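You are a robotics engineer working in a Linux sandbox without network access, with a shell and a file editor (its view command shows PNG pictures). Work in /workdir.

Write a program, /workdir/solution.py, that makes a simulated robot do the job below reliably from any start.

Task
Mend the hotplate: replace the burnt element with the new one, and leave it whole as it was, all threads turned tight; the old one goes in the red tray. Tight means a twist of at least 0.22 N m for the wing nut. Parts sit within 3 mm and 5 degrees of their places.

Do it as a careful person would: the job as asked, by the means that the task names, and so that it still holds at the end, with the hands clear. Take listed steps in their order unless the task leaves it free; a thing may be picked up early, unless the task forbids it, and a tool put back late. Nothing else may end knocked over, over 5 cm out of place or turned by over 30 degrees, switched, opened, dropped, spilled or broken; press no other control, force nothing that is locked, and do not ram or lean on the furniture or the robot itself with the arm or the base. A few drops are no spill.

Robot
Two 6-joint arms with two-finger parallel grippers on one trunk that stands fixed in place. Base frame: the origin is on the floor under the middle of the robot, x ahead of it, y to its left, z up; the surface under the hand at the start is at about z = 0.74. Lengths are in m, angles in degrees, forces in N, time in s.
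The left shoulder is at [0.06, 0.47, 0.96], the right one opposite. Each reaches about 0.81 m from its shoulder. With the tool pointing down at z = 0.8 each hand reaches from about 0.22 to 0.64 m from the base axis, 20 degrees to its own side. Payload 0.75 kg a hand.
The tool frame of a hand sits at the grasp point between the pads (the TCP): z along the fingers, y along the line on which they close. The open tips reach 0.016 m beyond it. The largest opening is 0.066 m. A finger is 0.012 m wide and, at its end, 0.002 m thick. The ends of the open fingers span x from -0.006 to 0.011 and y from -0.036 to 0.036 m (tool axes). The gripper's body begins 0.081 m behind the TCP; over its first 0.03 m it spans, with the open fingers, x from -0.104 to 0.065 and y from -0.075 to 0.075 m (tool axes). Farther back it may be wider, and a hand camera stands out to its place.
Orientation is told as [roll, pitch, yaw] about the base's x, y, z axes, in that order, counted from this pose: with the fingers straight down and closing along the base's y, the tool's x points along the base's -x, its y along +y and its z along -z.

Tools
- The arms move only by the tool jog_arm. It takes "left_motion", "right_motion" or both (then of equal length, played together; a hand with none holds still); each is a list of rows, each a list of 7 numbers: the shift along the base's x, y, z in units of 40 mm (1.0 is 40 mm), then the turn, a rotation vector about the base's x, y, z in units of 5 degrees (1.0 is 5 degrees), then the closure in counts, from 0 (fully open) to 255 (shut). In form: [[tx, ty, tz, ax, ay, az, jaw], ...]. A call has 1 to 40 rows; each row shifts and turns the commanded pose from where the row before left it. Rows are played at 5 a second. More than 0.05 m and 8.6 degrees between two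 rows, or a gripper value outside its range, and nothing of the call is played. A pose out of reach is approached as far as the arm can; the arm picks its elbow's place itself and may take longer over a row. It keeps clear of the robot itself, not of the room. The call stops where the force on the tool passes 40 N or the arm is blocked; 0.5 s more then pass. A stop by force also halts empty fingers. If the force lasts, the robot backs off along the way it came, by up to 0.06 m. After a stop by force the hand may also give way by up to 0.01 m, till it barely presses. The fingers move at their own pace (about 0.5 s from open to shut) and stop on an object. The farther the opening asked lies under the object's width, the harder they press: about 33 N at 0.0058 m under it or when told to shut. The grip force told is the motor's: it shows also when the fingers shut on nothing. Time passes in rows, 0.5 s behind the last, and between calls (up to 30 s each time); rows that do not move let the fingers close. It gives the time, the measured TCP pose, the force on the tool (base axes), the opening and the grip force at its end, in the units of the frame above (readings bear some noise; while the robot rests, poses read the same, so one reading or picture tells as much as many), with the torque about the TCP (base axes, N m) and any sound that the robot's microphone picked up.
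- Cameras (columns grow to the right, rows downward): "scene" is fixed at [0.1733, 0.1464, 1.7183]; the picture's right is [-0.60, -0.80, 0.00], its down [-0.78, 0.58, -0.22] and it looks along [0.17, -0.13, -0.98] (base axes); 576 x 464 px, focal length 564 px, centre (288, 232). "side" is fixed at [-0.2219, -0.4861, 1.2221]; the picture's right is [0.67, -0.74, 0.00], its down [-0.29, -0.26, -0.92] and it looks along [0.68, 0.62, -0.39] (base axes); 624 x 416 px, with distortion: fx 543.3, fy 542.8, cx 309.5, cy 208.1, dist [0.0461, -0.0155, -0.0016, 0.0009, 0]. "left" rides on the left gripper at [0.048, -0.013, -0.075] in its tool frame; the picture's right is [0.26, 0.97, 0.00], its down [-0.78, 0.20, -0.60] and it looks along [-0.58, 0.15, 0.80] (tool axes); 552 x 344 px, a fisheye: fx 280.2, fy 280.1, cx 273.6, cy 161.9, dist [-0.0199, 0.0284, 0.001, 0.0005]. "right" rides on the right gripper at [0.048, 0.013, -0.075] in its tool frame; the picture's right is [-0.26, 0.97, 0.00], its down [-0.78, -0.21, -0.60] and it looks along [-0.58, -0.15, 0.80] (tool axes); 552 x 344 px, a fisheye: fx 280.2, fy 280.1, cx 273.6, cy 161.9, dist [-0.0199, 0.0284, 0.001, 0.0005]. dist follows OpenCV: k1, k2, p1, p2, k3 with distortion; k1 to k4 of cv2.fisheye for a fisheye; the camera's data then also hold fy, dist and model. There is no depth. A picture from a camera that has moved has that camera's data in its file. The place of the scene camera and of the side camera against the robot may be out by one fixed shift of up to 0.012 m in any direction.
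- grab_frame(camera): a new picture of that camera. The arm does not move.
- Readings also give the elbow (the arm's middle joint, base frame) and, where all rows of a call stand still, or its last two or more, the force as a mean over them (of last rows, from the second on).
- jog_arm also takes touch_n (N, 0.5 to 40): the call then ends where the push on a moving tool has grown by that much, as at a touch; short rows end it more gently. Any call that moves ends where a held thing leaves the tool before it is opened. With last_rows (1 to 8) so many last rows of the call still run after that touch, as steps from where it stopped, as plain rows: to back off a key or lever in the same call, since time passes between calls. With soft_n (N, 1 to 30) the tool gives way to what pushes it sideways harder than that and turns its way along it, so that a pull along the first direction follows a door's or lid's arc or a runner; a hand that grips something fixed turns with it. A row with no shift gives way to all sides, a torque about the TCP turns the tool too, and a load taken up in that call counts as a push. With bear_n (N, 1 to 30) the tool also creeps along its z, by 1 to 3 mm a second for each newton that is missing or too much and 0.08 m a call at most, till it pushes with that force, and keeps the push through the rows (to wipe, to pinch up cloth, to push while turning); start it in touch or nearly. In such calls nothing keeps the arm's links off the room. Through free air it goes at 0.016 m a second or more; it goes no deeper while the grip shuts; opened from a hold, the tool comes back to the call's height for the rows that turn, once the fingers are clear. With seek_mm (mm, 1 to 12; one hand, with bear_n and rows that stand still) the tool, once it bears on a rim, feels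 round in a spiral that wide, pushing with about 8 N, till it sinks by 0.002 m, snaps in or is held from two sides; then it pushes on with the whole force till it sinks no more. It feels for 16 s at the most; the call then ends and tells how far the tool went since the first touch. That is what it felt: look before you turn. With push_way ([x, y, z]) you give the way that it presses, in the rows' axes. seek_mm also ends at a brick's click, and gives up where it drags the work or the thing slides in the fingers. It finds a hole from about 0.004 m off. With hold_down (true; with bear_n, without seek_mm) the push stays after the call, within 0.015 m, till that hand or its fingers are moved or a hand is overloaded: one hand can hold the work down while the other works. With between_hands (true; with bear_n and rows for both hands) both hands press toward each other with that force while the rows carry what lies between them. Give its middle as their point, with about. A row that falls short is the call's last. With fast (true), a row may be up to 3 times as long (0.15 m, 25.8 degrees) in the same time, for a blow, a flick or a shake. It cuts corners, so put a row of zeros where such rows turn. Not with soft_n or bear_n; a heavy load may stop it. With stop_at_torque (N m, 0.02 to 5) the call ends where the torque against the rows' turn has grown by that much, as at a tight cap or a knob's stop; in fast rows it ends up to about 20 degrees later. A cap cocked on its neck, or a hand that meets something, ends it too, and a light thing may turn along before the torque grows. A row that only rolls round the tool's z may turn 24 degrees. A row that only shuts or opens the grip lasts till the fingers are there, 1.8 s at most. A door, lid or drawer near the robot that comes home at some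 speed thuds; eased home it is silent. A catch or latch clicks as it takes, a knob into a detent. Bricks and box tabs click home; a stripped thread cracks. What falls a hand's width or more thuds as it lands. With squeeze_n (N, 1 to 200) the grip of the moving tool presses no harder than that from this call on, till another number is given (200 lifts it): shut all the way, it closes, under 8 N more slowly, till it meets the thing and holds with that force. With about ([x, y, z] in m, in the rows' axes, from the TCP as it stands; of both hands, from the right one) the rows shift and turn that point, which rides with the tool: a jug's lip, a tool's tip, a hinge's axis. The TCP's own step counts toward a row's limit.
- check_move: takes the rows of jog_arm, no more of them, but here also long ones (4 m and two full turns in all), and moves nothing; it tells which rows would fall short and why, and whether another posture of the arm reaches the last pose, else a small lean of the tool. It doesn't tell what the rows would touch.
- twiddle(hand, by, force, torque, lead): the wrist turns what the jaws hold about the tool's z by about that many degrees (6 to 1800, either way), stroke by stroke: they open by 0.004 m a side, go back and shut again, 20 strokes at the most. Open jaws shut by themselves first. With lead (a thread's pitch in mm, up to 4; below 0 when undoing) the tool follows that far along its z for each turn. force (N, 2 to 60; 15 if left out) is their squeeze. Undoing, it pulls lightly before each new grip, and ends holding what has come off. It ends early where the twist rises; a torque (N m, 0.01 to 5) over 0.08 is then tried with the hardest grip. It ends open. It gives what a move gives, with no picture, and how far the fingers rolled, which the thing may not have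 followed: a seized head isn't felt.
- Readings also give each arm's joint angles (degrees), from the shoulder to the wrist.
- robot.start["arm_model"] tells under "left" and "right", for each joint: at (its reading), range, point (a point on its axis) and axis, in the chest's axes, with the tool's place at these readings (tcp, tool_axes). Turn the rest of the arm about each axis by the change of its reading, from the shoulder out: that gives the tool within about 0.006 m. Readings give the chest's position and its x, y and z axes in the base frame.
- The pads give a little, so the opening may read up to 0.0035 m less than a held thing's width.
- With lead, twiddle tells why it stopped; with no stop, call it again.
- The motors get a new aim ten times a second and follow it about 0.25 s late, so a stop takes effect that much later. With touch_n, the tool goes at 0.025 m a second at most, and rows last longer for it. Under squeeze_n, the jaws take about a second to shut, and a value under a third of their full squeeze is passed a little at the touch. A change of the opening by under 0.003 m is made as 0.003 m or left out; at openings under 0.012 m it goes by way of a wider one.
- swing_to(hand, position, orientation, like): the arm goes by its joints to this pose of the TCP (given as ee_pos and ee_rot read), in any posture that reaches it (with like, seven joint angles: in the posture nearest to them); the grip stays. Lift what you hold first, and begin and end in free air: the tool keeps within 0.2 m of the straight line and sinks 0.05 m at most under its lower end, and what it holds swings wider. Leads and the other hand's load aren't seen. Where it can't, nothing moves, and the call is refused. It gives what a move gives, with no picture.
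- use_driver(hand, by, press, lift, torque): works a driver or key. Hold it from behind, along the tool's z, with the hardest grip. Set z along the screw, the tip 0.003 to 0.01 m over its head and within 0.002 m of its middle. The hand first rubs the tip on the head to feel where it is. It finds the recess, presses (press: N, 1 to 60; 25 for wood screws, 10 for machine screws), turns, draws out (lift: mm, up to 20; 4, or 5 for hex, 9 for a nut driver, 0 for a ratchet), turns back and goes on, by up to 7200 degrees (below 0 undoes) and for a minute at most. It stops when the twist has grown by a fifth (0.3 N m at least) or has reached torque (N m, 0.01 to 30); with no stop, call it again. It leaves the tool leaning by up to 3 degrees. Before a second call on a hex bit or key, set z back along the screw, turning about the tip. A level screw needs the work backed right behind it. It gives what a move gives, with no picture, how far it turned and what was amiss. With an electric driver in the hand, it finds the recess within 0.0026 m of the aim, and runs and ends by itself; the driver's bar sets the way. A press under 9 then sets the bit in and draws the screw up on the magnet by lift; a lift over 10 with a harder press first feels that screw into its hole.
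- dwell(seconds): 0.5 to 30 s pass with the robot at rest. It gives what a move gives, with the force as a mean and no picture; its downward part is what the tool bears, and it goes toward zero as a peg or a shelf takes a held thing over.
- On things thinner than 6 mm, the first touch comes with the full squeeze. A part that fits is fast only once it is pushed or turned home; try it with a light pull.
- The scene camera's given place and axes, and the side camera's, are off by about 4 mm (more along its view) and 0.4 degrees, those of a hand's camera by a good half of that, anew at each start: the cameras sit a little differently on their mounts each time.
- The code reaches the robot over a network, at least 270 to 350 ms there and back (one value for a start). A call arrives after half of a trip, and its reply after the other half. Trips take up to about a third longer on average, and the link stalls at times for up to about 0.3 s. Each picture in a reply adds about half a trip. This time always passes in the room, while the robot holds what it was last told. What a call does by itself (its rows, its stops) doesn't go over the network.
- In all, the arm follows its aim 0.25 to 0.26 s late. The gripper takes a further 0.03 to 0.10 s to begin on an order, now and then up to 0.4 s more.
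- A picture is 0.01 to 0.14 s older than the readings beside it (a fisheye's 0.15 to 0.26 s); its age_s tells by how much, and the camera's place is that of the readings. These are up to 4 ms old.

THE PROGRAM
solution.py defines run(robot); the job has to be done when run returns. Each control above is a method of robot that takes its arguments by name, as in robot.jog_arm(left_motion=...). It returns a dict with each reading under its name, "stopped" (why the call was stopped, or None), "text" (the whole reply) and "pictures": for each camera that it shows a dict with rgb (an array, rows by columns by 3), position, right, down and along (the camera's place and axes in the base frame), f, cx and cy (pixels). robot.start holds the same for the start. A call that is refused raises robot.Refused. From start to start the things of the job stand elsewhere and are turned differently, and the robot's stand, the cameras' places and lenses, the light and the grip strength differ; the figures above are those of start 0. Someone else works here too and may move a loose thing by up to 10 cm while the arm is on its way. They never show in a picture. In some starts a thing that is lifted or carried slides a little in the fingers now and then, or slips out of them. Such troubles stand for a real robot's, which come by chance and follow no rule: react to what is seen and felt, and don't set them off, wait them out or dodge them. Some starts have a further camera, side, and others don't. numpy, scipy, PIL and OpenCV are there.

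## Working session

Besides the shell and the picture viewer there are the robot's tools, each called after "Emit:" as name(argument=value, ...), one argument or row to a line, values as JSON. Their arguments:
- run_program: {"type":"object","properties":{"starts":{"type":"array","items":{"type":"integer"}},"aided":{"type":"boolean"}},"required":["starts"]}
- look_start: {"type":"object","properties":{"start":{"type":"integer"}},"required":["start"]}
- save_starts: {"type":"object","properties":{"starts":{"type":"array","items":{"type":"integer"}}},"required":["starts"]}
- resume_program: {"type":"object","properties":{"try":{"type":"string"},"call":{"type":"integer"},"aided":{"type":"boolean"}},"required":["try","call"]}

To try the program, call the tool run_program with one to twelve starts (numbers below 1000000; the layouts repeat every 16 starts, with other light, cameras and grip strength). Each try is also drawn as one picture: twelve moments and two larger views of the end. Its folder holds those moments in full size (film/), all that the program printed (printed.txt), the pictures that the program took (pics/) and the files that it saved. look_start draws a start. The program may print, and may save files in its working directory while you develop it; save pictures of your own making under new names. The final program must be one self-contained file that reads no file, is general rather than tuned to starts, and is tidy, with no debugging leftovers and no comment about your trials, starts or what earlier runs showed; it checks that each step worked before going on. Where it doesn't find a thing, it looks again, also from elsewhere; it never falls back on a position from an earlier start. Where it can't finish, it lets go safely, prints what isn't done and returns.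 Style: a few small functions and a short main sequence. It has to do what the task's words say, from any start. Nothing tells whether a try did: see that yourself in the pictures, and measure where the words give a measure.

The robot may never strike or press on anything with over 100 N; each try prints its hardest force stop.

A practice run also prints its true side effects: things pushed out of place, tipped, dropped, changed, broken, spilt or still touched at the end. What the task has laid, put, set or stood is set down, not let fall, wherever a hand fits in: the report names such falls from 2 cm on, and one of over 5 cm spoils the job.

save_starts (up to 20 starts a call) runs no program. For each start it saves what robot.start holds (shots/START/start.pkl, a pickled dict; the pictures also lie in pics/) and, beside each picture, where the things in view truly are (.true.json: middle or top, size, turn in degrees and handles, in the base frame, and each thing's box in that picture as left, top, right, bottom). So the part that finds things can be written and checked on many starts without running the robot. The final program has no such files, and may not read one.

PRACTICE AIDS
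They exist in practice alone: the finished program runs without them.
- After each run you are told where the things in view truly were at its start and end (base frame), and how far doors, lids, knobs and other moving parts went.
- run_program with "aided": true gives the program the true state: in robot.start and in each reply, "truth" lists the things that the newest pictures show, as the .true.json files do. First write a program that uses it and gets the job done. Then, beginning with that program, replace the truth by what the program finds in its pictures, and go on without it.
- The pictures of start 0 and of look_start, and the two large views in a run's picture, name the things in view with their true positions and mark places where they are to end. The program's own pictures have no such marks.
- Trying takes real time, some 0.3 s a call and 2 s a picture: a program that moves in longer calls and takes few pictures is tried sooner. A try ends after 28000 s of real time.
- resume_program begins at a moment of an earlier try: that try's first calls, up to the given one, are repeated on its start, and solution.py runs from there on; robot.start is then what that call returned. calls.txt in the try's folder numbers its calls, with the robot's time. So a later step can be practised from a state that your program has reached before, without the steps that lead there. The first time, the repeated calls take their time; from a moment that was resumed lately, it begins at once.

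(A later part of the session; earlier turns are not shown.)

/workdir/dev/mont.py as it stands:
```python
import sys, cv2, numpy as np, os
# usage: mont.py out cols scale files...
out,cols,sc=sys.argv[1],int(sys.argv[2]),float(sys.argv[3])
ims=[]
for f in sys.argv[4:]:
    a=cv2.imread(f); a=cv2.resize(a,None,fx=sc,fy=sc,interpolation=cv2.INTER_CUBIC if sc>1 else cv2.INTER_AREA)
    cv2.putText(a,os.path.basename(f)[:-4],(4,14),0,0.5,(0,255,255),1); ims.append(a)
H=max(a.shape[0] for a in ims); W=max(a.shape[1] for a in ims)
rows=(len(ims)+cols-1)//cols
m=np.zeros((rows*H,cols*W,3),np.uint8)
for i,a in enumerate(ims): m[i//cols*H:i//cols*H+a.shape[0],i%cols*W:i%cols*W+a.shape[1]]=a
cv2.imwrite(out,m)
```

View /workdir/tmp/a.png

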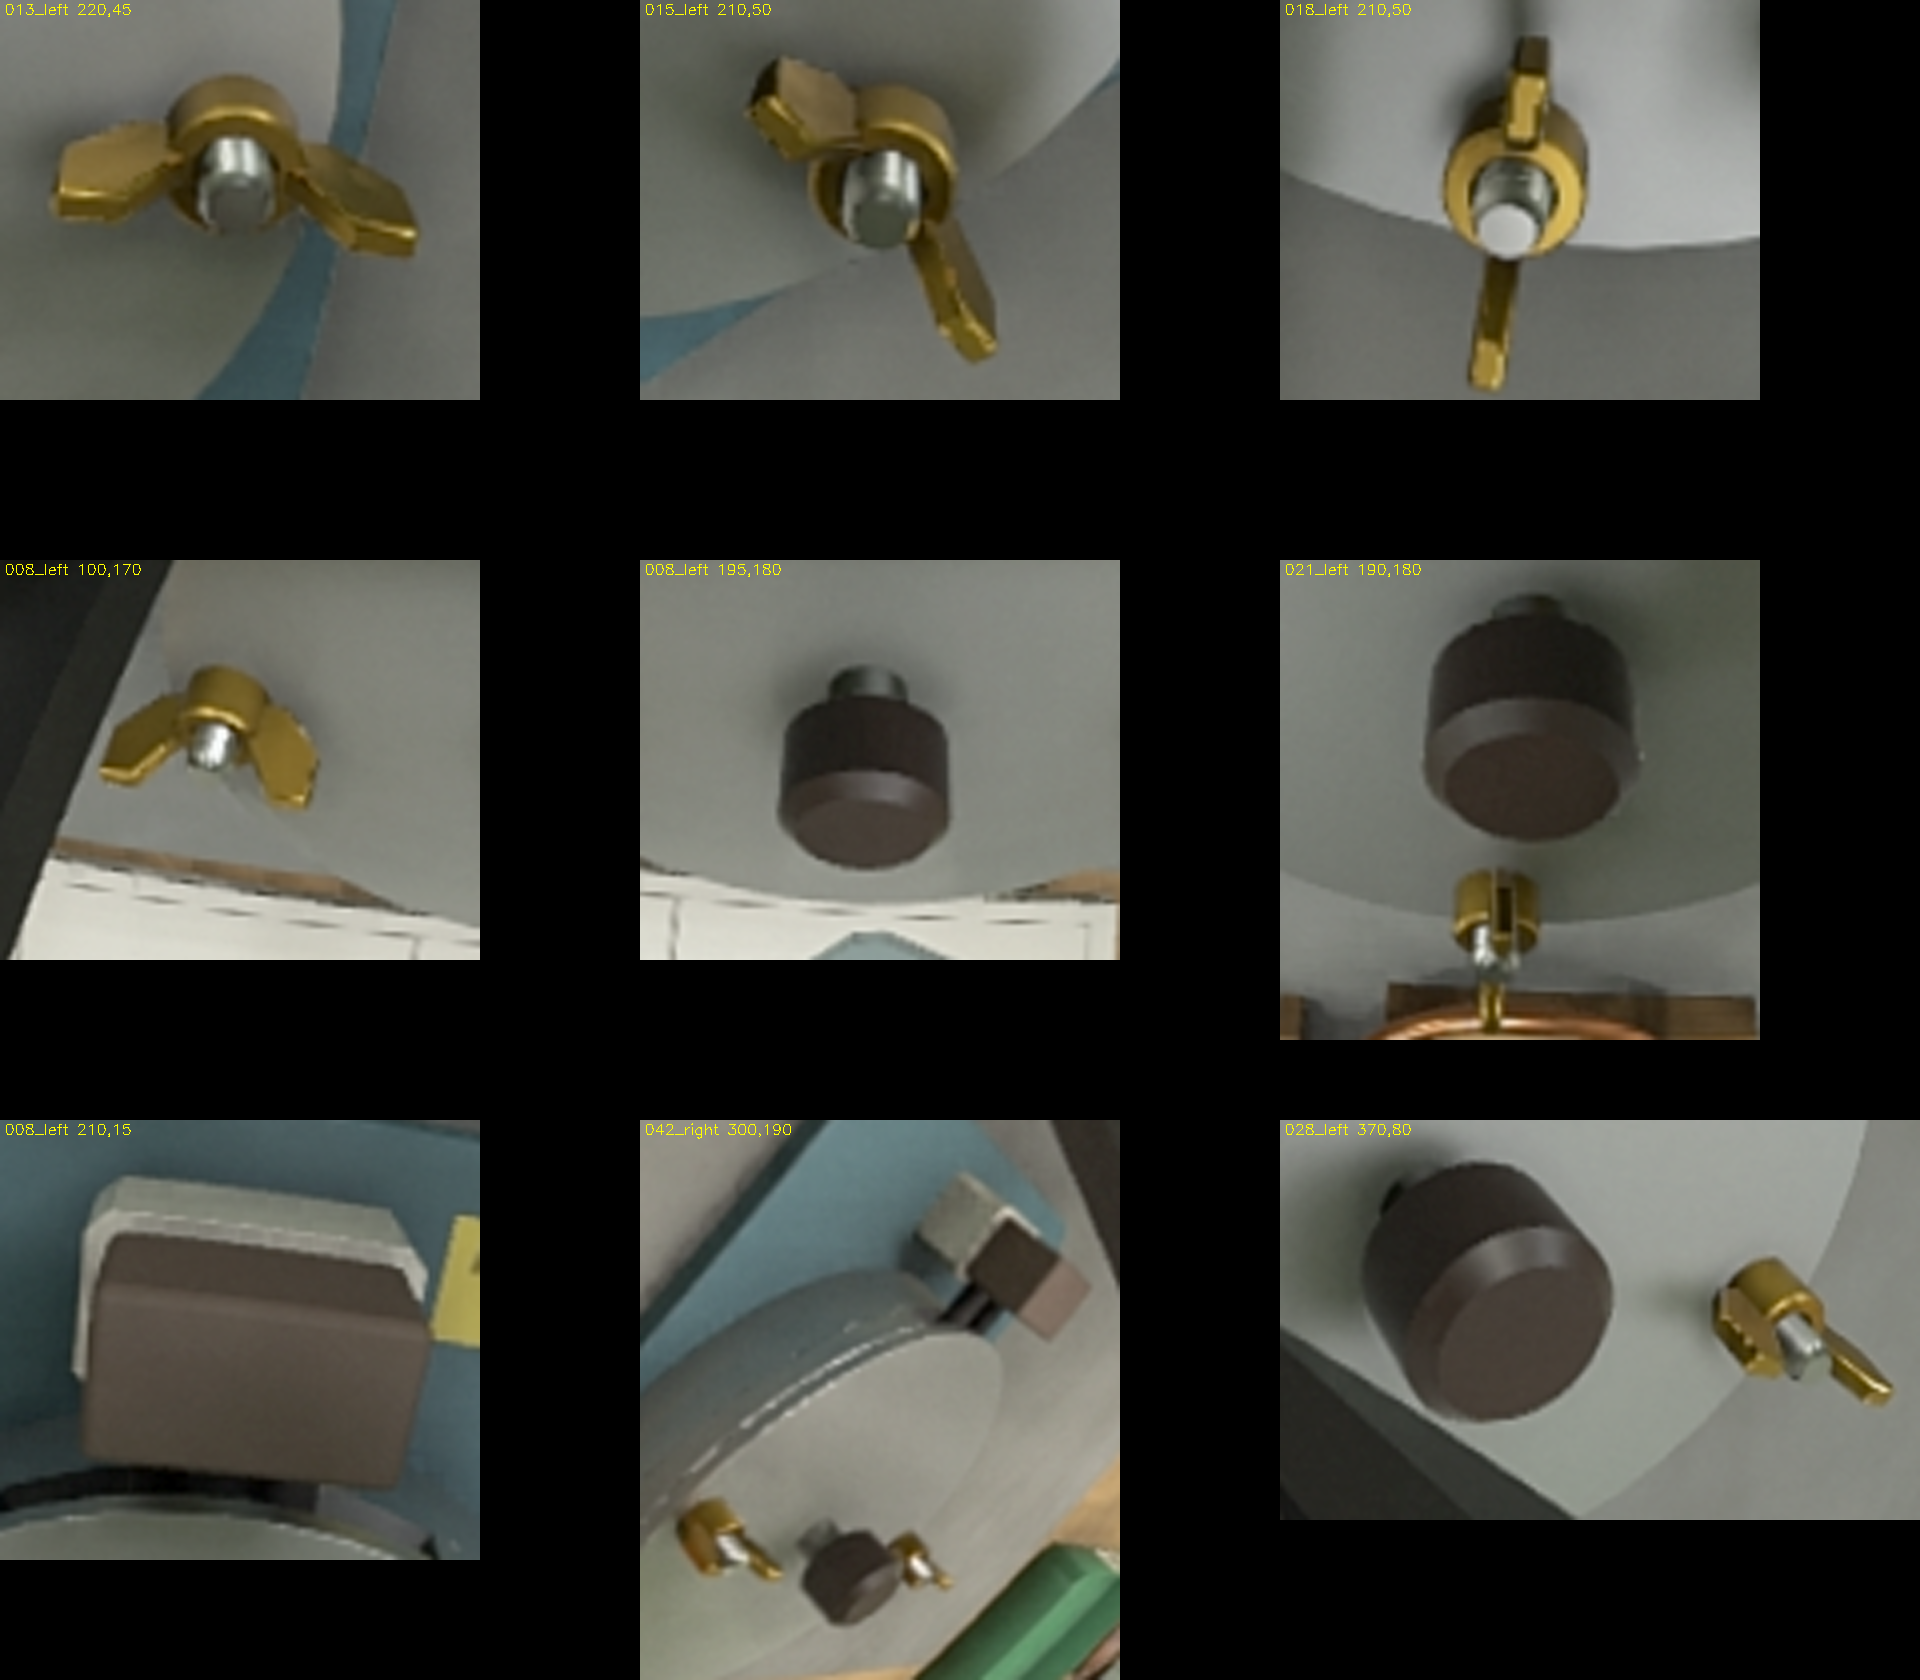

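```bash
cd /workdir; python3 dev/mont.py tmp/a.png 4 0.8 $(for i in 1 2 4 5 6 7 8 9 10 11 13 14; do echo shots/$i/pics/000_right.png; done); python3 - <<'E'
import pickle, numpy as np
from scipy.spatial.transform import Rotation as Rot
R0=np.diag([-1.,1,-1])
np.set_printoptions(precision=4,suppress=True,linewidth=200)
for s in range(0,16,3):
    d=pickle.load(open(f'shots/{s}/start.pkl','rb'))
    for h in ('left','right'):
        R=Rot.from_euler('xyz',d[h+'_ee_rot'],degrees=True).as_matrix()@R0; p=d['pictures'][h]
        print(s,h,R.T@(p['position']-d[h+'_ee_pos']),R.T@p['right'],R.T@p['along'],p['f'],p['cx'],p['cy'],d[h+'_grip_width'])
E
```

```text
0 left [ 0.0472 -0.0134 -0.0747] [0.2554 0.9669 0.0004] [-0.578   0.1523  0.8017] 280.2 273.6 161.9 0.0659
0 right [ 0.0469  0.0128 -0.0745] [-0.2558  0.9667 -0.0006] [-0.5778 -0.1524  0.8018] 280.2 273.6 161.9 0.0659
3 left [ 0.047  -0.0125 -0.0749] [ 0.2562  0.9666 -0.0021] [-0.5764  0.1545  0.8024] 280.2 273.6 161.9 0.0661
3 right [ 0.0476  0.0134 -0.0749] [-0.256   0.9667 -0.0008] [-0.5757 -0.1517  0.8035] 280.2 273.6 161.9 0.0661
6 left [ 0.047  -0.0119 -0.075 ] [ 0.2564  0.9666 -0.0005] [-0.5772  0.1536  0.8019] 280.2 273.6 161.9 0.0659
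6 right [ 0.0481  0.0131 -0.0746] [-0.2554  0.9669 -0.0004] [-0.5779 -0.1523  0.8018] 280.2 273.6 161.9 0.0659
9 left [ 0.0482 -0.0126 -0.0751] [ 0.256   0.9667 -0.0023] [-0.577   0.1547  0.802 ] 280.2 273.6 161.9 0.066
9 right [ 0.0479  0.0121 -0.0746] [-0.2562  0.9666 -0.0024] [-0.5778 -0.151   0.8021] 280.2 273.6 161.9 0.066
12 left [ 0.0467 -0.0123 -0.0747] [0.2562 0.9666 0.0008] [-0.5771  0.1524  0.8023] 280.2 273.6 161.9 0.0659
12 right [ 0.0474  0.0135 -0.0746] [-0.2559  0.9667 -0.0001] [-0.5768 -0.1526  0.8025] 280.2 273.6 161.9 0.0659
15 left [ 0.0471 -0.0131 -0.0748] [ 0.2571  0.9664 -0.0009] [-0.5754  0.1539  0.8032] 280.2 273.6 161.9 0.0659
15 right [ 0.0472  0.0132 -0.0744] [-0.2556  0.9667  0.0013] [-0.5756 -0.1533  0.8033] 280.2 273.6 161.9 0.0659
```

View /workdir/tmp/a.png

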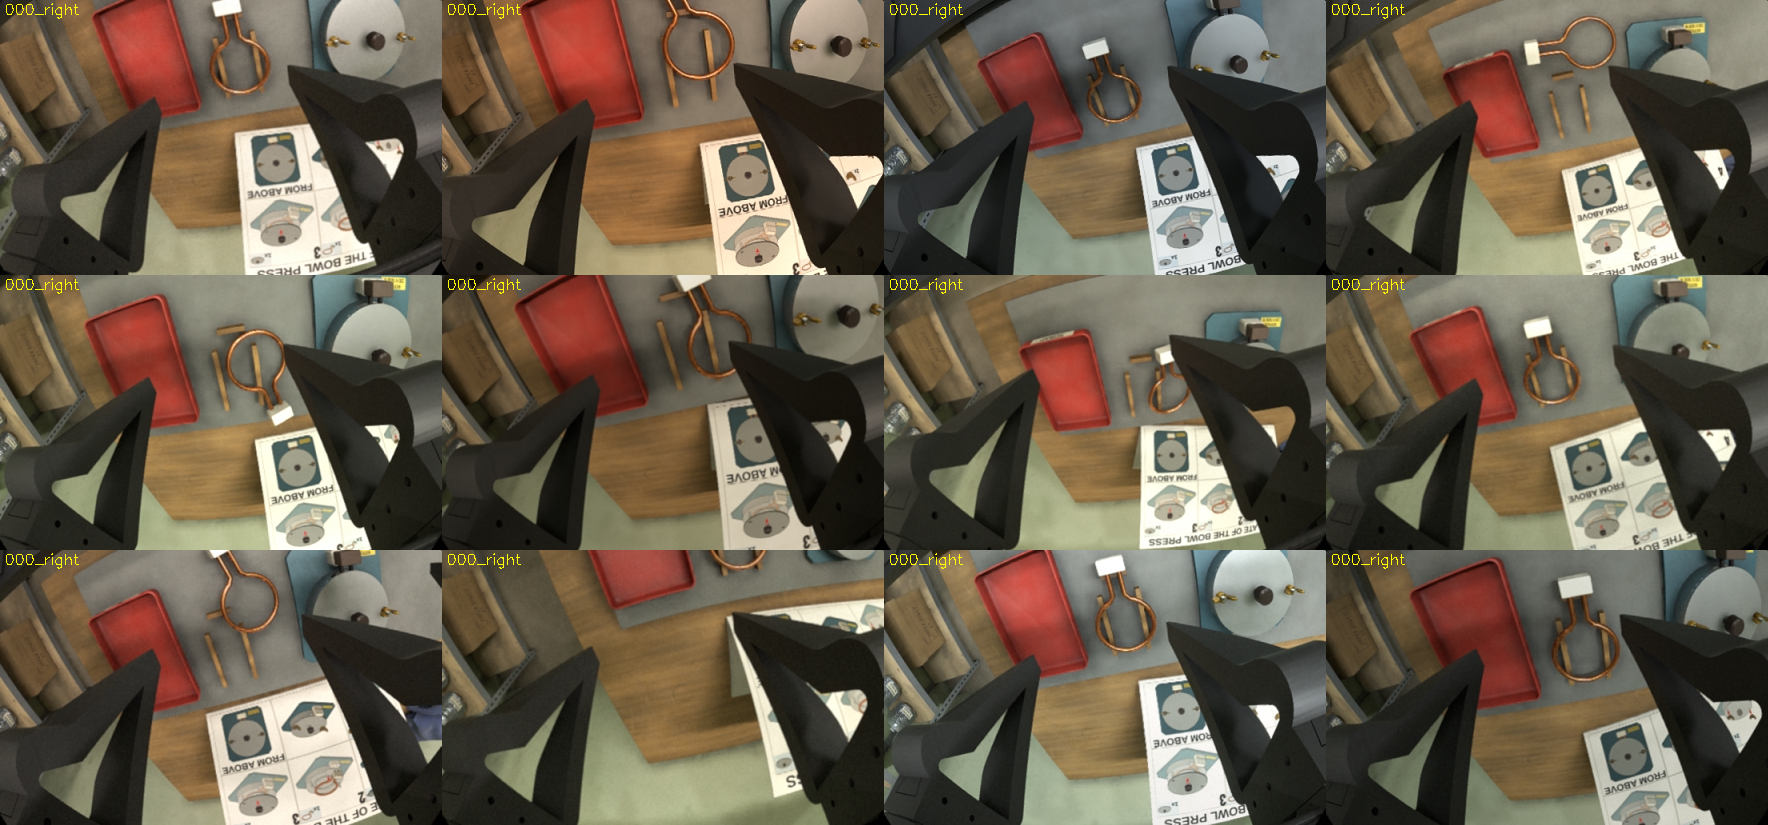

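```bash
cd /workdir; cat > dev/grid.py <<'E'
import sys, cv2, numpy as np, os
# usage: grid.py out cols scale file:x,y,w,h ...   (with pixel grid ticks)
out,cols,sc=sys.argv[1],int(sys.argv[2]),int(sys.argv[3])
ims=[]
for s in sys.argv[4:]:
    f,b=s.split(':'); x,y,w,h=map(int,b.split(','))
    a=cv2.imread(f)[y:y+h,x:x+w]
    a=(255*(a/255.)**float(os.environ.get('G',0.8))).astype(np.uint8)
    a=cv2.resize(a,None,fx=sc,fy=sc,interpolation=cv2.INTER_CUBIC)
    st=int(os.environ.get('S',20))
    for u in range(-(-x//st)*st,x+w,st):
        X=int((u-x+.5)*sc); cv2.putText(a,str(u),(X-10,10),0,0.35,(0,255,255),1)
        for v in range(-(-y//st)*st,y+h,st):
            Y=int((v-y+.5)*sc); cv2.circle(a,(X,Y),1,(0,0,255),-1)
    for v in range(-(-y//st)*st,y+h,st): cv2.putText(a,str(v),(0,int((v-y+.5)*sc)+4),0,0.35,(0,255,255),1)
    ims.append(a)
H=max(a.shape[0] for a in ims); W=max(a.shape[1] for a in ims)
rows=(len(ims)+cols-1)//cols
m=np.zeros((rows*H,cols*W,3),np.uint8)
for i,a in enumerate(ims): m[i//cols*H:i//cols*H+a.shape[0],i%cols*W:i%cols*W+a.shape[1]]=a
cv2.imwrite(out,m)
E
P=runs/002_start0/pics; G=0.5 python3 dev/grid.py tmp/a.png 1 2 $P/011_left.png:0,70,552,274 $P/030_left.png:0,70,552,274 $P/033_left.png:0,70,552,274
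```

```text
(no output)
```

View /workdir/tmp/a.png

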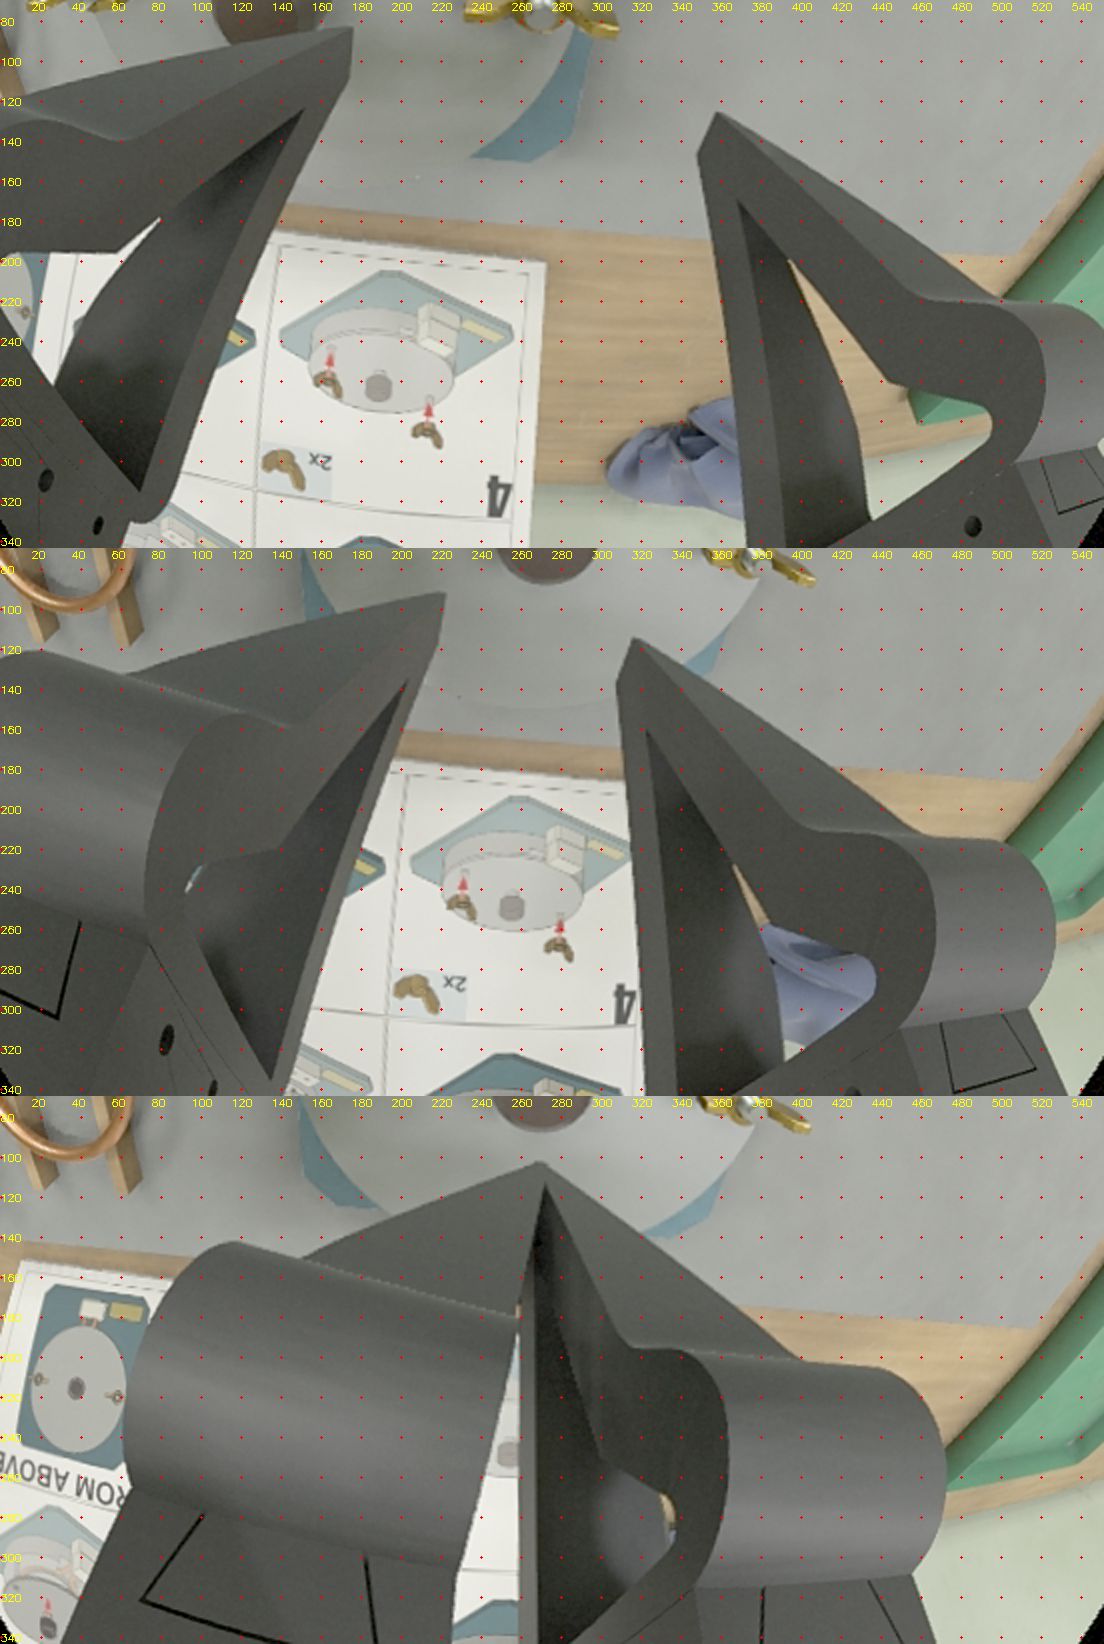

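```bash
cd /workdir; cat > tmp/t.py <<'E'
import numpy as np, cv2
np.set_printoptions(precision=4,suppress=True,linewidth=200)
K=np.array([[280.2,0,273.6],[0,280.1,161.9],[0,0,1]]);D=np.array([-0.0199,0.0284,0.001,0.0005])
r=np.array([0.256,0.9667,-0.0005]);a=np.array([-0.577,0.153,0.802]);d=np.cross(a,r)
R=np.c_[r,d,a];p=np.array([0.0475,-0.013,-0.075])
def ray(u,v):
    x=cv2.fisheye.undistortPoints(np.array([[[u,v]]],float),K,D)[0,0]; w=R@np.r_[x,1]; return w/np.linalg.norm(w)
for q in [(175.5,83),(174,108),(357.5,125.5),(348,147),(222,92),(220,115),(316.5,114.5),(307.5,136),(269,102)]:
    w=ray(*q); print(q,p+w*(0.016-p[2])/w[2])
print('on y planes')
for q,y in [((175.5,83),-.033),((174,108),-.033),((357.5,125.5),.033),((348,147),.033),((355,200),.033),((366,280),.033),((372,340),.033),((140,172),-.033),((100,260),-.033),((82,315),-.033)]:
    w=ray(*q); print(q,p+w*(y-p[1])/w[1])
def tri(qs,sh):
    A=np.zeros((3,3));b=np.zeros(3)
    for q,s in zip(qs,sh):
        w=ray(*q);M=np.eye(3)-np.outer(w,w);A+=M;b+=M@(p-[0,s,0])
    return np.linalg.solve(A,b)
h=0.0162
for n,qs,sh in [('tip+',[(357.5,125.5),(316.5,114.5),(269,102)],[.033,h,0]),('tip-',[(175.5,83),(222,92),(269,102)],[-.033,-h,0]),
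 ('knee+ near',[(461,218),(403,209),(316,194)],[.033,h,0]),('knee+ far',[(497,220),(459,211),(401,201)],[.033,h,0]),('knee- far',[(11,116),(61,132),(150,151)],[-.033,-h,0]),('knee- near',[(63,139),(144,158)],[-.033,-h]),
 ('base+ near',[(507,301),(449,311),(346,317)],[.033,h,0]),('base+ far',[(514,299),(455,308)],[h,0]),('hole',[(368,169),(323,159)],[.033,h])]:
    print(n,tri(qs,sh))
E
python3 tmp/t.py
```

```text
(175.5, 83) [ 0.0069 -0.0383  0.016 ]
(174, 108) [-0.0032 -0.038   0.016 ]
(357.5, 125.5) [0.007  0.0309 0.016 ]
(348, 147) [-0.0032  0.0312  0.016 ]
(222, 92) [ 0.007 -0.021  0.016]
(220, 115) [-0.0022 -0.0202  0.016 ]
(316.5, 114.5) [0.0069 0.014  0.016 ]
(307.5, 136) [-0.0027  0.0137  0.016 ]
(269, 102) [ 0.0072 -0.004   0.016 ]
on y planes
(175.5, 83) [ 0.0155 -0.033  -0.0031]
(174, 108) [ 0.0069 -0.033  -0.0021]
(357.5, 125.5) [0.0051 0.033  0.0203]
(348, 147) [-0.0053  0.033   0.0197]
(355, 200) [-0.0117  0.033  -0.0053]
(366, 280) [-0.017   0.033  -0.0352]
(372, 340) [-0.0201  0.033  -0.0538]
(140, 172) [ 0.004  -0.033  -0.0292]
(100, 260) [ 0.0024 -0.033  -0.0525]
(82, 315) [ 0.0007 -0.033  -0.063 ]
tip+ [ 0.0093 -0.0043  0.0109]
tip- [ 0.0086 -0.0044  0.0125]
knee+ near [ 0.021   0.0009 -0.0439]
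knee+ far [ 0.0202  0.0188 -0.041 ]
knee- far [ 0.0194 -0.0268 -0.0399]
knee- near [ 0.0181 -0.011  -0.0406]
base+ near [ 0.0207  0.0025 -0.0635]
base+ far [ 0.0224  0.0186 -0.0639]
hole [ 0.001  -0.0005 -0.0031]
```

```bash
cd /workdir; cat > tmp/t2.py <<'E'
import numpy as np, cv2, pickle
from scipy.spatial.transform import Rotation as Rot
R0=np.diag([-1.,1,-1])
np.set_printoptions(precision=1,suppress=True,linewidth=200)
for h in ('left','right'):
  out=[]
  for s in range(16):
    d=pickle.load(open(f'shots/{s}/start.pkl','rb')); p=d['pictures'][h]
    K=np.array([[280.2,0,273.6],[0,280.1,161.9],[0,0,1]]);D=p['dist']
    Rt=Rot.from_euler('xyz',d[h+'_ee_rot'],degrees=True).as_matrix()@R0
    R=Rt.T@np.c_[p['right'],p['down'],p['along']]; c=Rt.T@(p['position']-d[h+'_ee_pos'])
    g=cv2.GaussianBlur(p['rgb'].max(2),(0,0),0.7); m=(g<55).astype(np.uint8)
    m=cv2.morphologyEx(m,cv2.MORPH_OPEN,np.ones((3,3)))
    n,l=cv2.connectedComponents(m)
    row=[]
    for x0,x1,seed in ((160,215,(200,110) if h=='left' else (250,175)),(335,390,(250,368) if h=='left' else (200,432))):
        k=l[seed]; ys,xs=np.nonzero(l[:,x0:x1]==k); xs=xs+x0
        sc=-ys+(0.6 if x0<200 else -0.6)*xs; i=sc.argmax()
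        x=cv2.fisheye.undistortPoints(np.array([[[xs[i],ys[i]]]],float),K,D)[0,0]; w=R@np.r_[x,1]
        row+=list((c+w*(0.016-c[2])/w[2])[:2]*1000)
    print(h,s,np.array(row),c*1000); out.append(row)
  print(np.median(out,0))
E
python3 tmp/t2.py
```

```text
left 0 [  6.2 -38.9   6.1  30.8] [ 47.2 -13.4 -74.7]
left 1 [  4.6 -33.8   4.2  33. ] [ 47.1 -12.9 -75.1]
left 2 [  8.5 -33.7   7.9  32.5] [ 48.2 -11.9 -74.8]
left 3 [ -5.1 -38.4  47.5   7.4] [ 47.  -12.5 -74.9]
left 4 [  9.3 -32.5  48.7   7.1] [ 48.4 -12.5 -74.7]
left 5 [  8.5 -32.7  48.9   7.3] [ 48.6 -12.4 -74.9]
left 6 [ 15.3 -36.9  47.4   7.9] [ 47.  -11.9 -75. ]
left 7 [  9.1 -34.4  48.4   6.4] [ 48.  -13.3 -74.8]
left 8 [ 12.6 -25.3   5.8  31.5] [ 47.  -13.3 -74.8]
left 9 [  7.1 -34.5   6.4  32.8] [ 48.2 -12.6 -75.1]
left 10 [ 11.6 -33.4  48.5   7. ] [ 48.2 -12.5 -74.8]
left 11 [  9.7 -33.5  49.1   7. ] [ 48.5 -12.6 -75. ]
left 12 [ 16.6 -32.8  47.1   7.3] [ 46.7 -12.3 -74.7]
left 13 [  9.2 -32.7  48.5   6.3] [ 47.9 -13.4 -74.8]
left 14 [ 10.9 -35.3  48.9   6.3] [ 48.4 -13.4 -74.8]
left 15 [ 15.5 -38.   47.7   6.7] [ 47.1 -13.1 -74.8]
[  9.2 -33.7  47.6   7.3]
right 0 [  4.8 -33.7   6.   34.3] [ 46.9  12.8 -74.5]
right 1 [  6.9 -30.2   7.8  34. ] [ 47.4  12.9 -74.7]
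right 2 [48.9 -6.5  9.9 35.8] [ 48.6  12.7 -74.7]
right 3 [48.  -5.6  7.2 32.9] [ 47.6  13.4 -74.9]
right 4 [48.3 -7.1 22.7 44. ] [ 48.1  12.  -74.6]
right 5 [48.6 -6.6  9.3 31.1] [ 48.3  12.3 -74.4]
right 6 [  6.  -33.4   6.9  32. ] [ 48.1  13.1 -74.6]
right 7 [  6.5 -32.3   7.6  32.8] [ 47.2  12.2 -74.4]
right 8 [  9.9 -31.4  10.4  33.5] [ 47.2  12.9 -74.6]
right 9 [  4.9 -34.2   5.6  32.9] [ 47.9  12.1 -74.6]
right 10 [  7.  -31.7  18.7  45.3] [ 48.1  12.3 -74.8]
right 11 [  8.9 -32.8   9.5  34.5] [ 47.9  11.9 -74.6]
right 12 [  7.4 -28.6   7.9  34.8] [ 47.4  13.5 -74.6]
right 13 [  4.  -34.9   4.6  30.5] [ 47.2  12.2 -74.6]
right 14 [  7.5 -32.2   8.   36.3] [ 47.3  12.4 -74.5]
right 15 [  6.3 -31.6   6.8  38. ] [ 47.2  13.2 -74.4]
[  7.2 -31.6   7.8  34.1]
```

```bash
cd /workdir; mkdir -p src; cat > src/a_geom.py <<'E'
import time

import cv2
import numpy as np
from scipy.spatial import ConvexHull
from scipy.spatial.transform import Rotation

MM = 0.001


# ---------------------------------------------------------------- poses (4 x 4 matrices; metres and degrees)

def pose(xyz=(0, 0, 0), turn=(0, 0, 0)):
    """The pose at xyz, turned by a rotation vector."""
    matrix = np.eye(4)
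    matrix[:3, :3] = Rotation.from_rotvec(turn, degrees=True).as_matrix()
    matrix[:3, 3] = xyz
    return matrix


def at(x=0.0, y=0.0, z=0.0, yaw=0.0):
    return pose((x, y, z), (0, 0, yaw))


def inv(matrix):
    return np.linalg.inv(matrix)


def carry(matrix, points):
    return np.asarray(points) @ matrix[:3, :3].T + matrix[:3, 3]


def turn_of(matrix):
    return Rotation.from_matrix(matrix[:3, :3]).as_rotvec(degrees=True)


def yaw_of(matrix):
    return np.degrees(np.arctan2(matrix[1, 0], matrix[0, 0]))


def tilt_of(matrix):
    return np.degrees(np.arccos(np.clip(matrix[2, 2], -1, 1)))


def wrap(angle, period=360):
    return (angle + period / 2) % period - period / 2


def unit(vectors):
    return vectors / np.maximum(np.linalg.norm(vectors, axis=-1, keepdims=True), 1e-12)


DOWN = pose(turn=(0, 180, 0))
E
cat > src/b_shape.py <<'E'


# ---------------------------------------------------------------- shapes: painted convex pieces, sized in mm

PAINT = dict(board=(115, 115, 112), steel=(122, 123, 121), teal=(58, 90, 102), label=(185, 170, 75),
             knob=(55, 44, 42), brass=(135, 105, 35), white=(195, 195, 182), scorched=(88, 70, 62),
             soot=(28, 25, 25), copper=(150, 85, 42), finger=(30, 30, 29), red=(150, 45, 40))


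class Shape:
    """Convex pieces, each given as (paint, corners), with sample points along their edges."""

    def __init__(self, pieces, spacing=2.0):
        self.pieces = pieces
        self.paint = np.array([PAINT[paint] for paint, _ in pieces], float)
        planes, samples = [], []
        for number, (_, corners) in enumerate(pieces):
            hull = ConvexHull(np.asarray(corners, float) * MM)
            planes.append(hull.equations[np.unique(hull.equations.round(6), axis=0, return_index=True)[1]])
            for face, k in zip(*np.nonzero(hull.neighbors > np.arange(len(hull.neighbors))[:, None])):
                normals = hull.equations[[face, hull.neighbors[face, k]], :3]
                if normals[0] @ normals[1] < 0.9999:
                    a, b = hull.points[np.delete(hull.simplices[face], k)]
                    count = max(1, round(np.linalg.norm(b - a) / MM / spacing))
                    samples += [(*(a + (b - a) * (i + 0.5) / count), *unit(b - a), *normals.ravel(), number)
                                for i in range(count)]
        self.planes = np.vstack(planes).astype(np.float32)
        self.first = np.cumsum([0] + [len(p) for p in planes[:-1]])
        samples = np.array(samples)
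        self.points, self.ways, self.piece = samples[:, :3], samples[:, 3:6], samples[:, 12].astype(int)
        self.normals = samples[:, 6:12].reshape(-1, 2, 3)

    def rim(self, eye):
        """Which samples lie on the outline of their piece, seen from eye."""
        facing = np.einsum('ijk,ik->ij', self.normals, eye - self.points) > 0
        return np.nonzero(facing[:, 0] != facing[:, 1])[0]

    def hit(self, eye, rays):
        """How far each ray goes till it meets a piece, and that piece's paint."""
        slope = rays.astype(np.float32) @ self.planes[:, :3].T
        slope[np.abs(slope) < 1e-9] = 1e-9
        reach = -(self.planes[:, :3] @ eye + self.planes[:, 3]).astype(np.float32) / slope
        enter = np.maximum.reduceat(np.where(slope < 0, reach, 0), self.first, axis=1)
        leave = np.minimum.reduceat(np.where(slope > 0, reach, np.inf), self.first, axis=1)
        enter[enter >= leave] = np.inf
        return enter.min(axis=1), self.paint[enter.argmin(axis=1)]


def box(xs, ys, zs):
    return [(x, y, z) for x in xs for y in ys for z in zs]


def lathe(profile, x=0.0, y=0.0, sides=24):
    """Corners of a round piece from its (radius, height) profile."""
    angles = np.arange(sides) * 2 * np.pi / sides
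    return [(x + r * np.cos(a), y + r * np.sin(a), z) for r, z in profile for a in angles]


def tube(path, radius):
    """Pieces of a round tube along a level path."""
    path = np.asarray(path, float)
    sideways = unit(np.cross((0, 0, 1), np.gradient(path, axis=0)))
    angles = np.arange(10) * np.pi / 5
    rings = [p + radius * (np.outer(np.cos(angles), s) + np.outer(np.sin(angles), (0, 0, 1)))
             for p, s in zip(path, sideways)]
    return [np.vstack(pair) for pair in zip(rings, rings[1:])]
E
cat > src/c_view.py <<'E'


# ---------------------------------------------------------------- pictures

class View:
    """One picture with its lens; points and rays are in the camera's own frame."""

    def __init__(self, picture):
        self.rgb = np.asarray(picture['rgb'], np.float32)
        self.told = np.eye(4)
        self.told[:3] = np.column_stack([picture[k] for k in ('right', 'down', 'along', 'position')])
        self.told = pose(self.told[:3, 3], turn_of(self.told))
        self.focal = np.array([picture['f'], picture.get('fy', picture['f'])])
        self.centre = np.array([picture['cx'], picture['cy']]) - CX_SHIFT
        self.dist = np.array(picture.get('dist', np.zeros(5)), float)
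        self.fisheye = picture.get('model') == 'fisheye'
        self.rgb *= self.balance()

    def balance(self):
        """Gains that give the grey surfaces the board's colour."""
        pixels = self.rgb[::4, ::4].reshape(-1, 3)
        pixels = pixels[(pixels.min(axis=1) > 55) & (pixels.max(axis=1) < 190)]
        grey = np.ones(3)
        for spread in (0.22, 0.12, 0.06):
            shares = pixels / grey
            near = pixels[np.abs(shares / shares.mean(axis=1, keepdims=True) - 1).max(axis=1) < spread]
            if len(near) < 100:
                break
            grey = np.median(near, axis=0)
        return (PAINT['board'] / grey if grey[0] > 1 else grey).astype(np.float32)

    def bend(self, angles):
        """Distance from the picture's centre, in focal lengths, of rays at these angles off the axis."""
        if self.fisheye:
            return angles * np.polyval([*self.dist[::-1], 1], angles ** 2)
        flat = np.tan(np.minimum(angles, 1.0))
        return flat * np.polyval([*self.dist[[4, 1, 0]], 1], flat ** 2)

    def project(self, points):
        angles = np.arctan2(np.linalg.norm(points[..., :2], axis=-1), points[..., 2])
        return self.centre + self.focal * unit(points[..., :2]) * self.bend(angles)[..., None]

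    def rays(self, pixels):
        flat = (pixels - self.centre) / self.focal
        table = np.linspace(0, 1.5 if self.fisheye else 1.0, 400)
        angles = np.interp(np.linalg.norm(flat, axis=-1), self.bend(table), table)[..., None]
        return np.concatenate([unit(flat) * np.sin(angles), np.cos(angles)], axis=-1)

    def inside(self, pixels, margin=3):
        within = ((pixels > margin) & (pixels < np.array(self.rgb.shape[1::-1]) - 1 - margin)).all(axis=-1)
        return within & (np.linalg.norm((pixels - self.centre) / self.focal, axis=-1) < 1.05)

    def sample(self, pixels):
        return cv2.remap(self.rgb, pixels.astype(np.float32), None, cv2.INTER_LINEAR,
                         borderMode=cv2.BORDER_REPLICATE)


CX_SHIFT = 0.0


def first_hit(scene, rays):
    """Distance and paint of what each ray meets in a scene, a list of (shape, pose in the camera's frame)."""
    depth, paint = np.full(len(rays), np.inf), np.tile(np.array(PAINT['board'], float), (len(rays), 1))
    for shape, place in scene:
        reach, colour = shape.hit(inv(place)[:3, 3], rays @ place[:3, :3])
        nearer = reach < depth
        depth[nearer], paint[nearer] = reach[nearer], colour[nearer]
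    return depth, paint


class Outline:
    """The visible outline of some shapes: points, the way out in the picture, and the change of colour there."""

    def __init__(self, view, shapes, others=(), most=700):
        points, ways, outs, paints = [], [], [], []
        for shape, place in shapes:
            rim = shape.rim(inv(place)[:3, 3])
            points.append(carry(place, shape.points[rim]))
            ways.append(shape.ways[rim] @ place[:3, :3].T)
            outs.append(shape.normals[rim].sum(axis=1) @ place[:3, :3].T)
            paints.append(shape.paint[shape.piece[rim]])
        points, ways, outs, paints = map(np.vstack, (points, ways, outs, paints))
        keep = np.nonzero(view.inside(view.project(points)))[0]
        keep = keep[np.linspace(0, len(keep) - 1, min(len(keep), 2 * most)).astype(int)]
        points, ways, outs, paints = points[keep], ways[keep], outs[keep], paints[keep]
        pixels, far = view.project(points), np.linalg.norm(points, axis=1)
        across = unit(view.project(points + 1e-4 * ways) - pixels)[:, ::-1] * (1, -1)
        across *= np.sign(np.sum(across * (view.project(points + 1e-4 * outs) - pixels), axis=1))[:, None]
        scene = [*shapes, *others]
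        near_in, paint_in = first_hit(scene, view.rays(pixels - 0.8 * across))
        near_out, paint_out = first_hit(scene, view.rays(pixels + 1.5 * across))
        same = (paint_out == paints).all(axis=1)
        seen = (paint_in == paints).all(axis=1) & (np.abs(near_in - far) < 0.008 + 0.02 * far)
        seen &= near_out > far + np.where(same, 0.008, -0.003 - 0.01 * far)
        seen &= ~same | (paints == PAINT['steel']).all(axis=1)
        self.points, self.across, step = points[seen], across[seen], (paints - paint_out)[seen]
        self.plain = np.abs(step).max(axis=1, initial=0) < 15
        step[self.plain] = 30
        tint = step - 0.75 * step.mean(axis=1, keepdims=True)
        self.tint = tint / np.sum(tint * step, axis=1, keepdims=True)

    def edges(self, view, pixels, reach):
        """Offsets across the outline, and how strongly the expected change of colour shows at each."""
        offsets = np.arange(-reach - 1.5, reach + 1.6, 0.5)
        colours = view.sample(pixels[:, None] + offsets[:, None] * self.across[:, None])
        signal = np.einsum('ijk,ik->ij', colours, self.tint)
        drop = (signal[:, :-4] + signal[:, 1:-3] - signal[:, 3:-1] - signal[:, 4:]) / 2
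        drop[self.plain] = np.abs(drop[self.plain])
        return offsets[2:-2], drop

    def match(self, view, pixels, reach):
        """Offset of the best edge within reach of each point, and a weight for it."""
        offsets, drop = self.edges(view, pixels, reach)
        peak = (drop[:, 1:-1] >= drop[:, :-2]) & (drop[:, 1:-1] > drop[:, 2:])
        merit = peak * np.tanh(2 * drop[:, 1:-1]) * np.exp(-(offsets[1:-1] / (reach + 1)) ** 2)
        best, rows = merit.argmax(axis=1) + 1, np.arange(len(drop))
        before, top, after = (drop[rows, best + k] for k in (-1, 0, 1))
        fine = np.clip(0.25 * (after - before) / np.maximum(2 * top - before - after, 1e-6), -0.25, 0.25)
        weight = np.clip((top - 0.08) / 0.2, 0, 1) * peak[rows, best - 1]
        return offsets[best] + fine, weight * np.where(self.plain, 0.4, 1)


def fit(view, shapes, others, pivot, slack, reaches=(10, 6, 3, 2)):
    """Move shapes as one body till their outline lies on the picture's edges.

    slack is how far they may be off, in the frame pivot: three lengths, three angles.
    Returns the motion in the camera's frame, the share of the outline that was found, and its number of points.
    """
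    slack, amount = np.array(slack, float), np.zeros(6)
    share = count = 0

    def motion(amounts):
        return pivot @ pose((amounts * slack)[:3], (amounts * slack)[3:]) @ inv(pivot)

    for reach in reaches:
        outline = Outline(view, [(shape, motion(amount) @ place) for shape, place in shapes], others)
        points, count = carry(inv(motion(amount)), outline.points), len(outline.points)
        if count < 8:
            return motion(amount), 0.0, count
        for _ in range(3):
            pixels = view.project(carry(motion(amount), points))
            miss, weight = outline.match(view, pixels, reach)
            slope = np.column_stack([np.sum((view.project(carry(motion(amount + 1e-3 * e), points)) - pixels)
                                            * outline.across, axis=1) / 1e-3 for e in np.eye(6)])
            step = np.zeros(6)
            for scale in (0.6, 0.4, 0.25):
                trust = weight / (1 + ((miss - slope @ step) / (scale * reach)) ** 2) ** 2 / (0.5 + 0.25 * reach) ** 2
                step = np.linalg.solve(slope.T @ (trust[:, None] * slope) + np.eye(6), slope.T @ (trust * miss) - amount)
            amount += step
        counted = np.where(outline.plain, 0.2, 1)
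        share = np.sum(counted * (weight > 0.15) * (np.abs(miss - slope @ step) < 1.0)) / counted.sum()
    return motion(amount), share, count
E
cat > dev/lib.py <<'E'
import glob, pickle, json, os, sys
def load(pattern='[a-c]_*.py', g=None):
    g = g if g is not None else {}
    for f in sorted(glob.glob('/workdir/src/'+pattern)):
        exec(compile(open(f).read(), f, 'exec'), g)
    return g
def picture(path):
    import cv2, numpy as np
    p=json.load(open(path[:-4]+'.json')); p['rgb']=cv2.imread(path)[...,::-1].copy()
    return p
def draw(g, view, shapes, others=(), sc=2, img=None, col=(0,255,0)):
    import cv2, numpy as np
    if img is None:
        img=cv2.resize((255*np.clip(view.rgb[...,::-1]/255,0,1)**0.8).astype(np.uint8),None,fx=sc,fy=sc,interpolation=cv2.INTER_CUBIC)
    o=g['Outline'](view,shapes,others)
    if len(o.points)==0: return img
    px=view.project(o.points); miss,w=o.match(view,px,2)
    for q,m,ww,pl in zip(px,miss,w,o.plain):
        c=col if ww>0.15 and abs(m)<1 else (0,0,255)
        if pl and c==col: c=(255,255,0)
        cv2.circle(img,(int(((q[0]+.5)*sc-.5)*8),int(((q[1]+.5)*sc-.5)*8)),6,c,-1,cv2.LINE_AA,3)
    return img
def montage(ims,cols,out):
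    import cv2, numpy as np
    H=max(a.shape[0] for a in ims); W=max(a.shape[1] for a in ims)
    rows=(len(ims)+cols-1)//cols
    m=np.zeros((rows*H,cols*W,3),np.uint8)
    for i,a in enumerate(ims): m[i//cols*H:i//cols*H+a.shape[0],i%cols*W:i%cols*W+a.shape[1]]=a
    cv2.imwrite(out,m)
E
cat > dev/models.py <<'E'
# parametric models for measuring
import numpy as np
def make(g):
    Shape,box,lathe,tube=g['Shape'],g['box'],g['lathe'],g['tube']
    P=dict(bx0=-128,bx1=88,by=92,bc=12,bz=6, lx0=-122,lx1=-96,ly0=22,ly1=80, sx0=-116,sx1=-87,sy=21,sz=30, br=80,
      cr=80,cz=43,kr=14,kz0=53,kz1=69,kr2=11,kz2=73,nr=5.5, px0=-113,px1=-89,py=19,pz0=30,pz1=54,
      hr=8,hz=10,wt=1.5,w1=3,w2x=15,w2z=7,w3x=19,w3z=15,w4x=17,w4z=22,w5x=12,w5z=20,w6z=10,
      stz=58,str2=2.5,
      fx0=6,fx1=-6,fx2=19,fx3=-19,ft=1.5,fy=21,fyi=0,fzt=16,
      R=47.5,tr=4,ez=34,lg=10,kx=-52,ka=25)
    def base(P):
        o=[(x+(P['bc'] if x<0 else -P['bc'])*k,s*(P['by']-P['bc']*(1-k))) for x in (P['bx0'],P['bx1']) for s in (-1,1) for k in (0,1)]
        return [('teal',[(x,y,z) for x,y in o for z in (0,P['bz'])]),
          ('label',box((P['lx0'],P['lx1']),(P['ly0'],P['ly1']),(P['bz'],P['bz']+0.3))),
          ('white',box((P['sx0'],P['sx1']),(-P['sy'],P['sy']),(P['bz'],P['sz']))),
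          ('steel',lathe([(P['br'],P['bz']),(P['br'],38)],sides=72))]+[('steel',lathe([(4,38),(4,P['stz']),(P['str2'],62)],y=y,sides=16)) for y in (-68,68)]
    def cover(P):
        return [('steel',lathe([(P['cr'],38),(P['cr'],P['cz'])],sides=72)),('steel',lathe([(P['nr'],43),(P['nr'],P['kz0'])])),
          ('knob',lathe([(P['kr'],P['kz0']),(P['kr'],P['kz1']),(P['kr2'],P['kz2'])]))]
    def nut(P):
        w=[(7,P['w1']),(P['w2x'],P['w2z']),(P['w3x'],P['w3z']),(P['w4x'],P['w4z']),(P['w5x'],P['w5z']),(7,P['w6z'])]
        return [('brass',lathe([(P['hr'],0),(P['hr'],P['hz'])]))]+[('brass',[(t,s*y,z) for y,z in w for t in (-P['wt'],P['wt'])]) for s in (-1,1)]
    def element(P,a='white',b='copper'):
        an=np.radians(np.linspace(-180+P['ka'],180-P['ka'],25))
        path=[(P['px1'],-P['lg']),(P['kx']-3,-P['lg']),(P['kx'],-P['lg']-1)]+[(P['R']*np.cos(t),P['R']*np.sin(t)) for t in an]+[(P['kx'],P['lg']+1),(P['kx']-3,P['lg']),(P['px1'],P['lg'])]
        return [(a,box((P['px0'],P['px1']),(-P['py'],P['py']),(P['pz0'],P['pz1'])))]+[(b,c) for c in tube([(x,y,P['ez']) for x,y in path],P['tr'])]
    def finger(P):
        # +y finger, inner face at y=0
        return [('finger',[(P['fx0'],0,P['fzt']),(P['fx1'],0,P['fzt']),(P['fx0'],P['ft'],P['fzt']),(P['fx1'],P['ft'],P['fzt']),(P['fx2'],P['fyi'],-42),(P['fx3'],P['fyi'],-42),(P['fx2'],P['fy'],-42),(P['fx3'],P['fy'],-42)])]
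    return P,dict(base=base,cover=cover,nut=nut,element=element,finger=finger)
E
cat > tmp/t3.py <<'E'
import sys; sys.path.insert(0,'dev')
from lib import *; import models
load(g=globals())
np.set_printoptions(precision=2,suppress=True,linewidth=200)
P,M=models.make(globals())
FING=Shape(M['finger'](P)); FM=Shape([('finger',[(x,-y,z) for x,y,z in M['finger'](P)[0][1]])])
MASK=Shape([('finger',box((-21,23),(-1,24),(-70,-38)))])
base=Shape(M['base'](P)+M['cover'](P)+M['element'](P,'scorched','soot')[:2]); nut=Shape(M['nut'](P),1)
H=at(0.39,0.18,0.752)
mount=np.eye(4); r=np.array([0.256,0.9667,-0.0005]);a=np.array([-0.577,0.153,0.802]); mount[:3]=np.c_[r,np.cross(a,r),a,[0.0472,-0.0134,-0.0747]]; mount=pose(mount[:3,3],turn_of(mount))
ims=[]
for n in (4,6,8,11,13,18,21,28):
    v=View(picture(f'runs/002_start0/pics/{n:03d}_left.png'))
    tool=inv(mount); t0=time.time()
    f=[(FING,tool@at(y=.033)),(FM,tool@at(y=-.033))]
    m,s,c=fit(v,f,[],tool,[.003]*3+[.01]*3,(14,8,4,2)); tool=m@tool
    f=[(sh,m@p) for sh,p in f]
    o=f+[(MASK,tool@at(y=.033)),(MASK,tool@at(y=-.033-.023))]
    print(n,'fingers',s,c,inv(tool)[:3,3]*1000)
    W=inv(v.told)@H
    sh=[(base,W),(nut,W@at(0,.068,.043)),(nut,W@at(0,-.068,.043))]
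    m,s,c=fit(v,sh,o,tool,[.01]*3+[4]*3,(24,16,10,6,3,2))
    sh=[(a,m@b) for a,b in sh]
    true=H@inv(m@W)@tool; read=v.told@inv(mount)
    print('   ',s,c,(true[:3,3]-read[:3,3])*1000,turn_of(true@inv(read)),time.time()-t0)
    im=draw(globals(),v,sh,o,1.6); ims.append(draw(globals(),v,f,[],1.6,im))
montage(ims,2,'tmp/a.png')
E
python3 tmp/t3.py
```

```text
4 fingers 0.3978494623655914 186 [ 43.94  -9.8  -69.48]
    0.8504380475594493 708 [-3.27 -5.25 -0.63] [ 2.15 -5.   -5.27] 0.10848832130432129
6 fingers 0.42473118279569894 186 [ 43.87  -9.8  -69.3 ]
    0.7956834532374102 497 [-4.74 -7.45 -1.84] [ 2.35 -5.33 -5.55] 0.12972784042358398
8 fingers 0.26424870466321243 193 [ 44.46 -11.03 -72.54]
    0.5503133063029857 621 [-4.   -6.22 -6.36] [ 1.42 -5.04 -6.49] 0.11365175247192383
11 fingers 0.42702702702702705 185 [ 43.68  -9.71 -68.7 ]
    0.7700132684652808 501 [-3.92 -4.25 -0.18] [ 2.37 -4.86 -6.32] 0.0952906608581543
13 fingers 0.3817204301075269 186 [ 43.73  -9.75 -68.81]
    0.7248157248157249 455 [-3.84 -4.81 -0.21] [ 2.2  -4.59 -6.64] 0.07269930839538574
18 fingers 0.43169398907103823 183 [ 43.37  -9.48 -67.67]
    0.5482517482517483 453 [ 1.04 -6.95  1.3 ] [ 0.67 -2.75 -6.01] 0.06365084648132324
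21 fingers 0.489010989010989 182 [ 43.18  -9.38 -67.06]
    0.6311717022844511 598 [ 0.09 -1.06  2.32] [ 2.2  -3.26 -6.49] 0.11061406135559082
28 fingers 0.27835051546391754 194 [ 45.29 -11.39 -72.23]
    0.6521922428330522 548 [-1.61 -6.2  -3.5 ] [ 1.9  -3.45 -5.82] 0.07623958587646484
```

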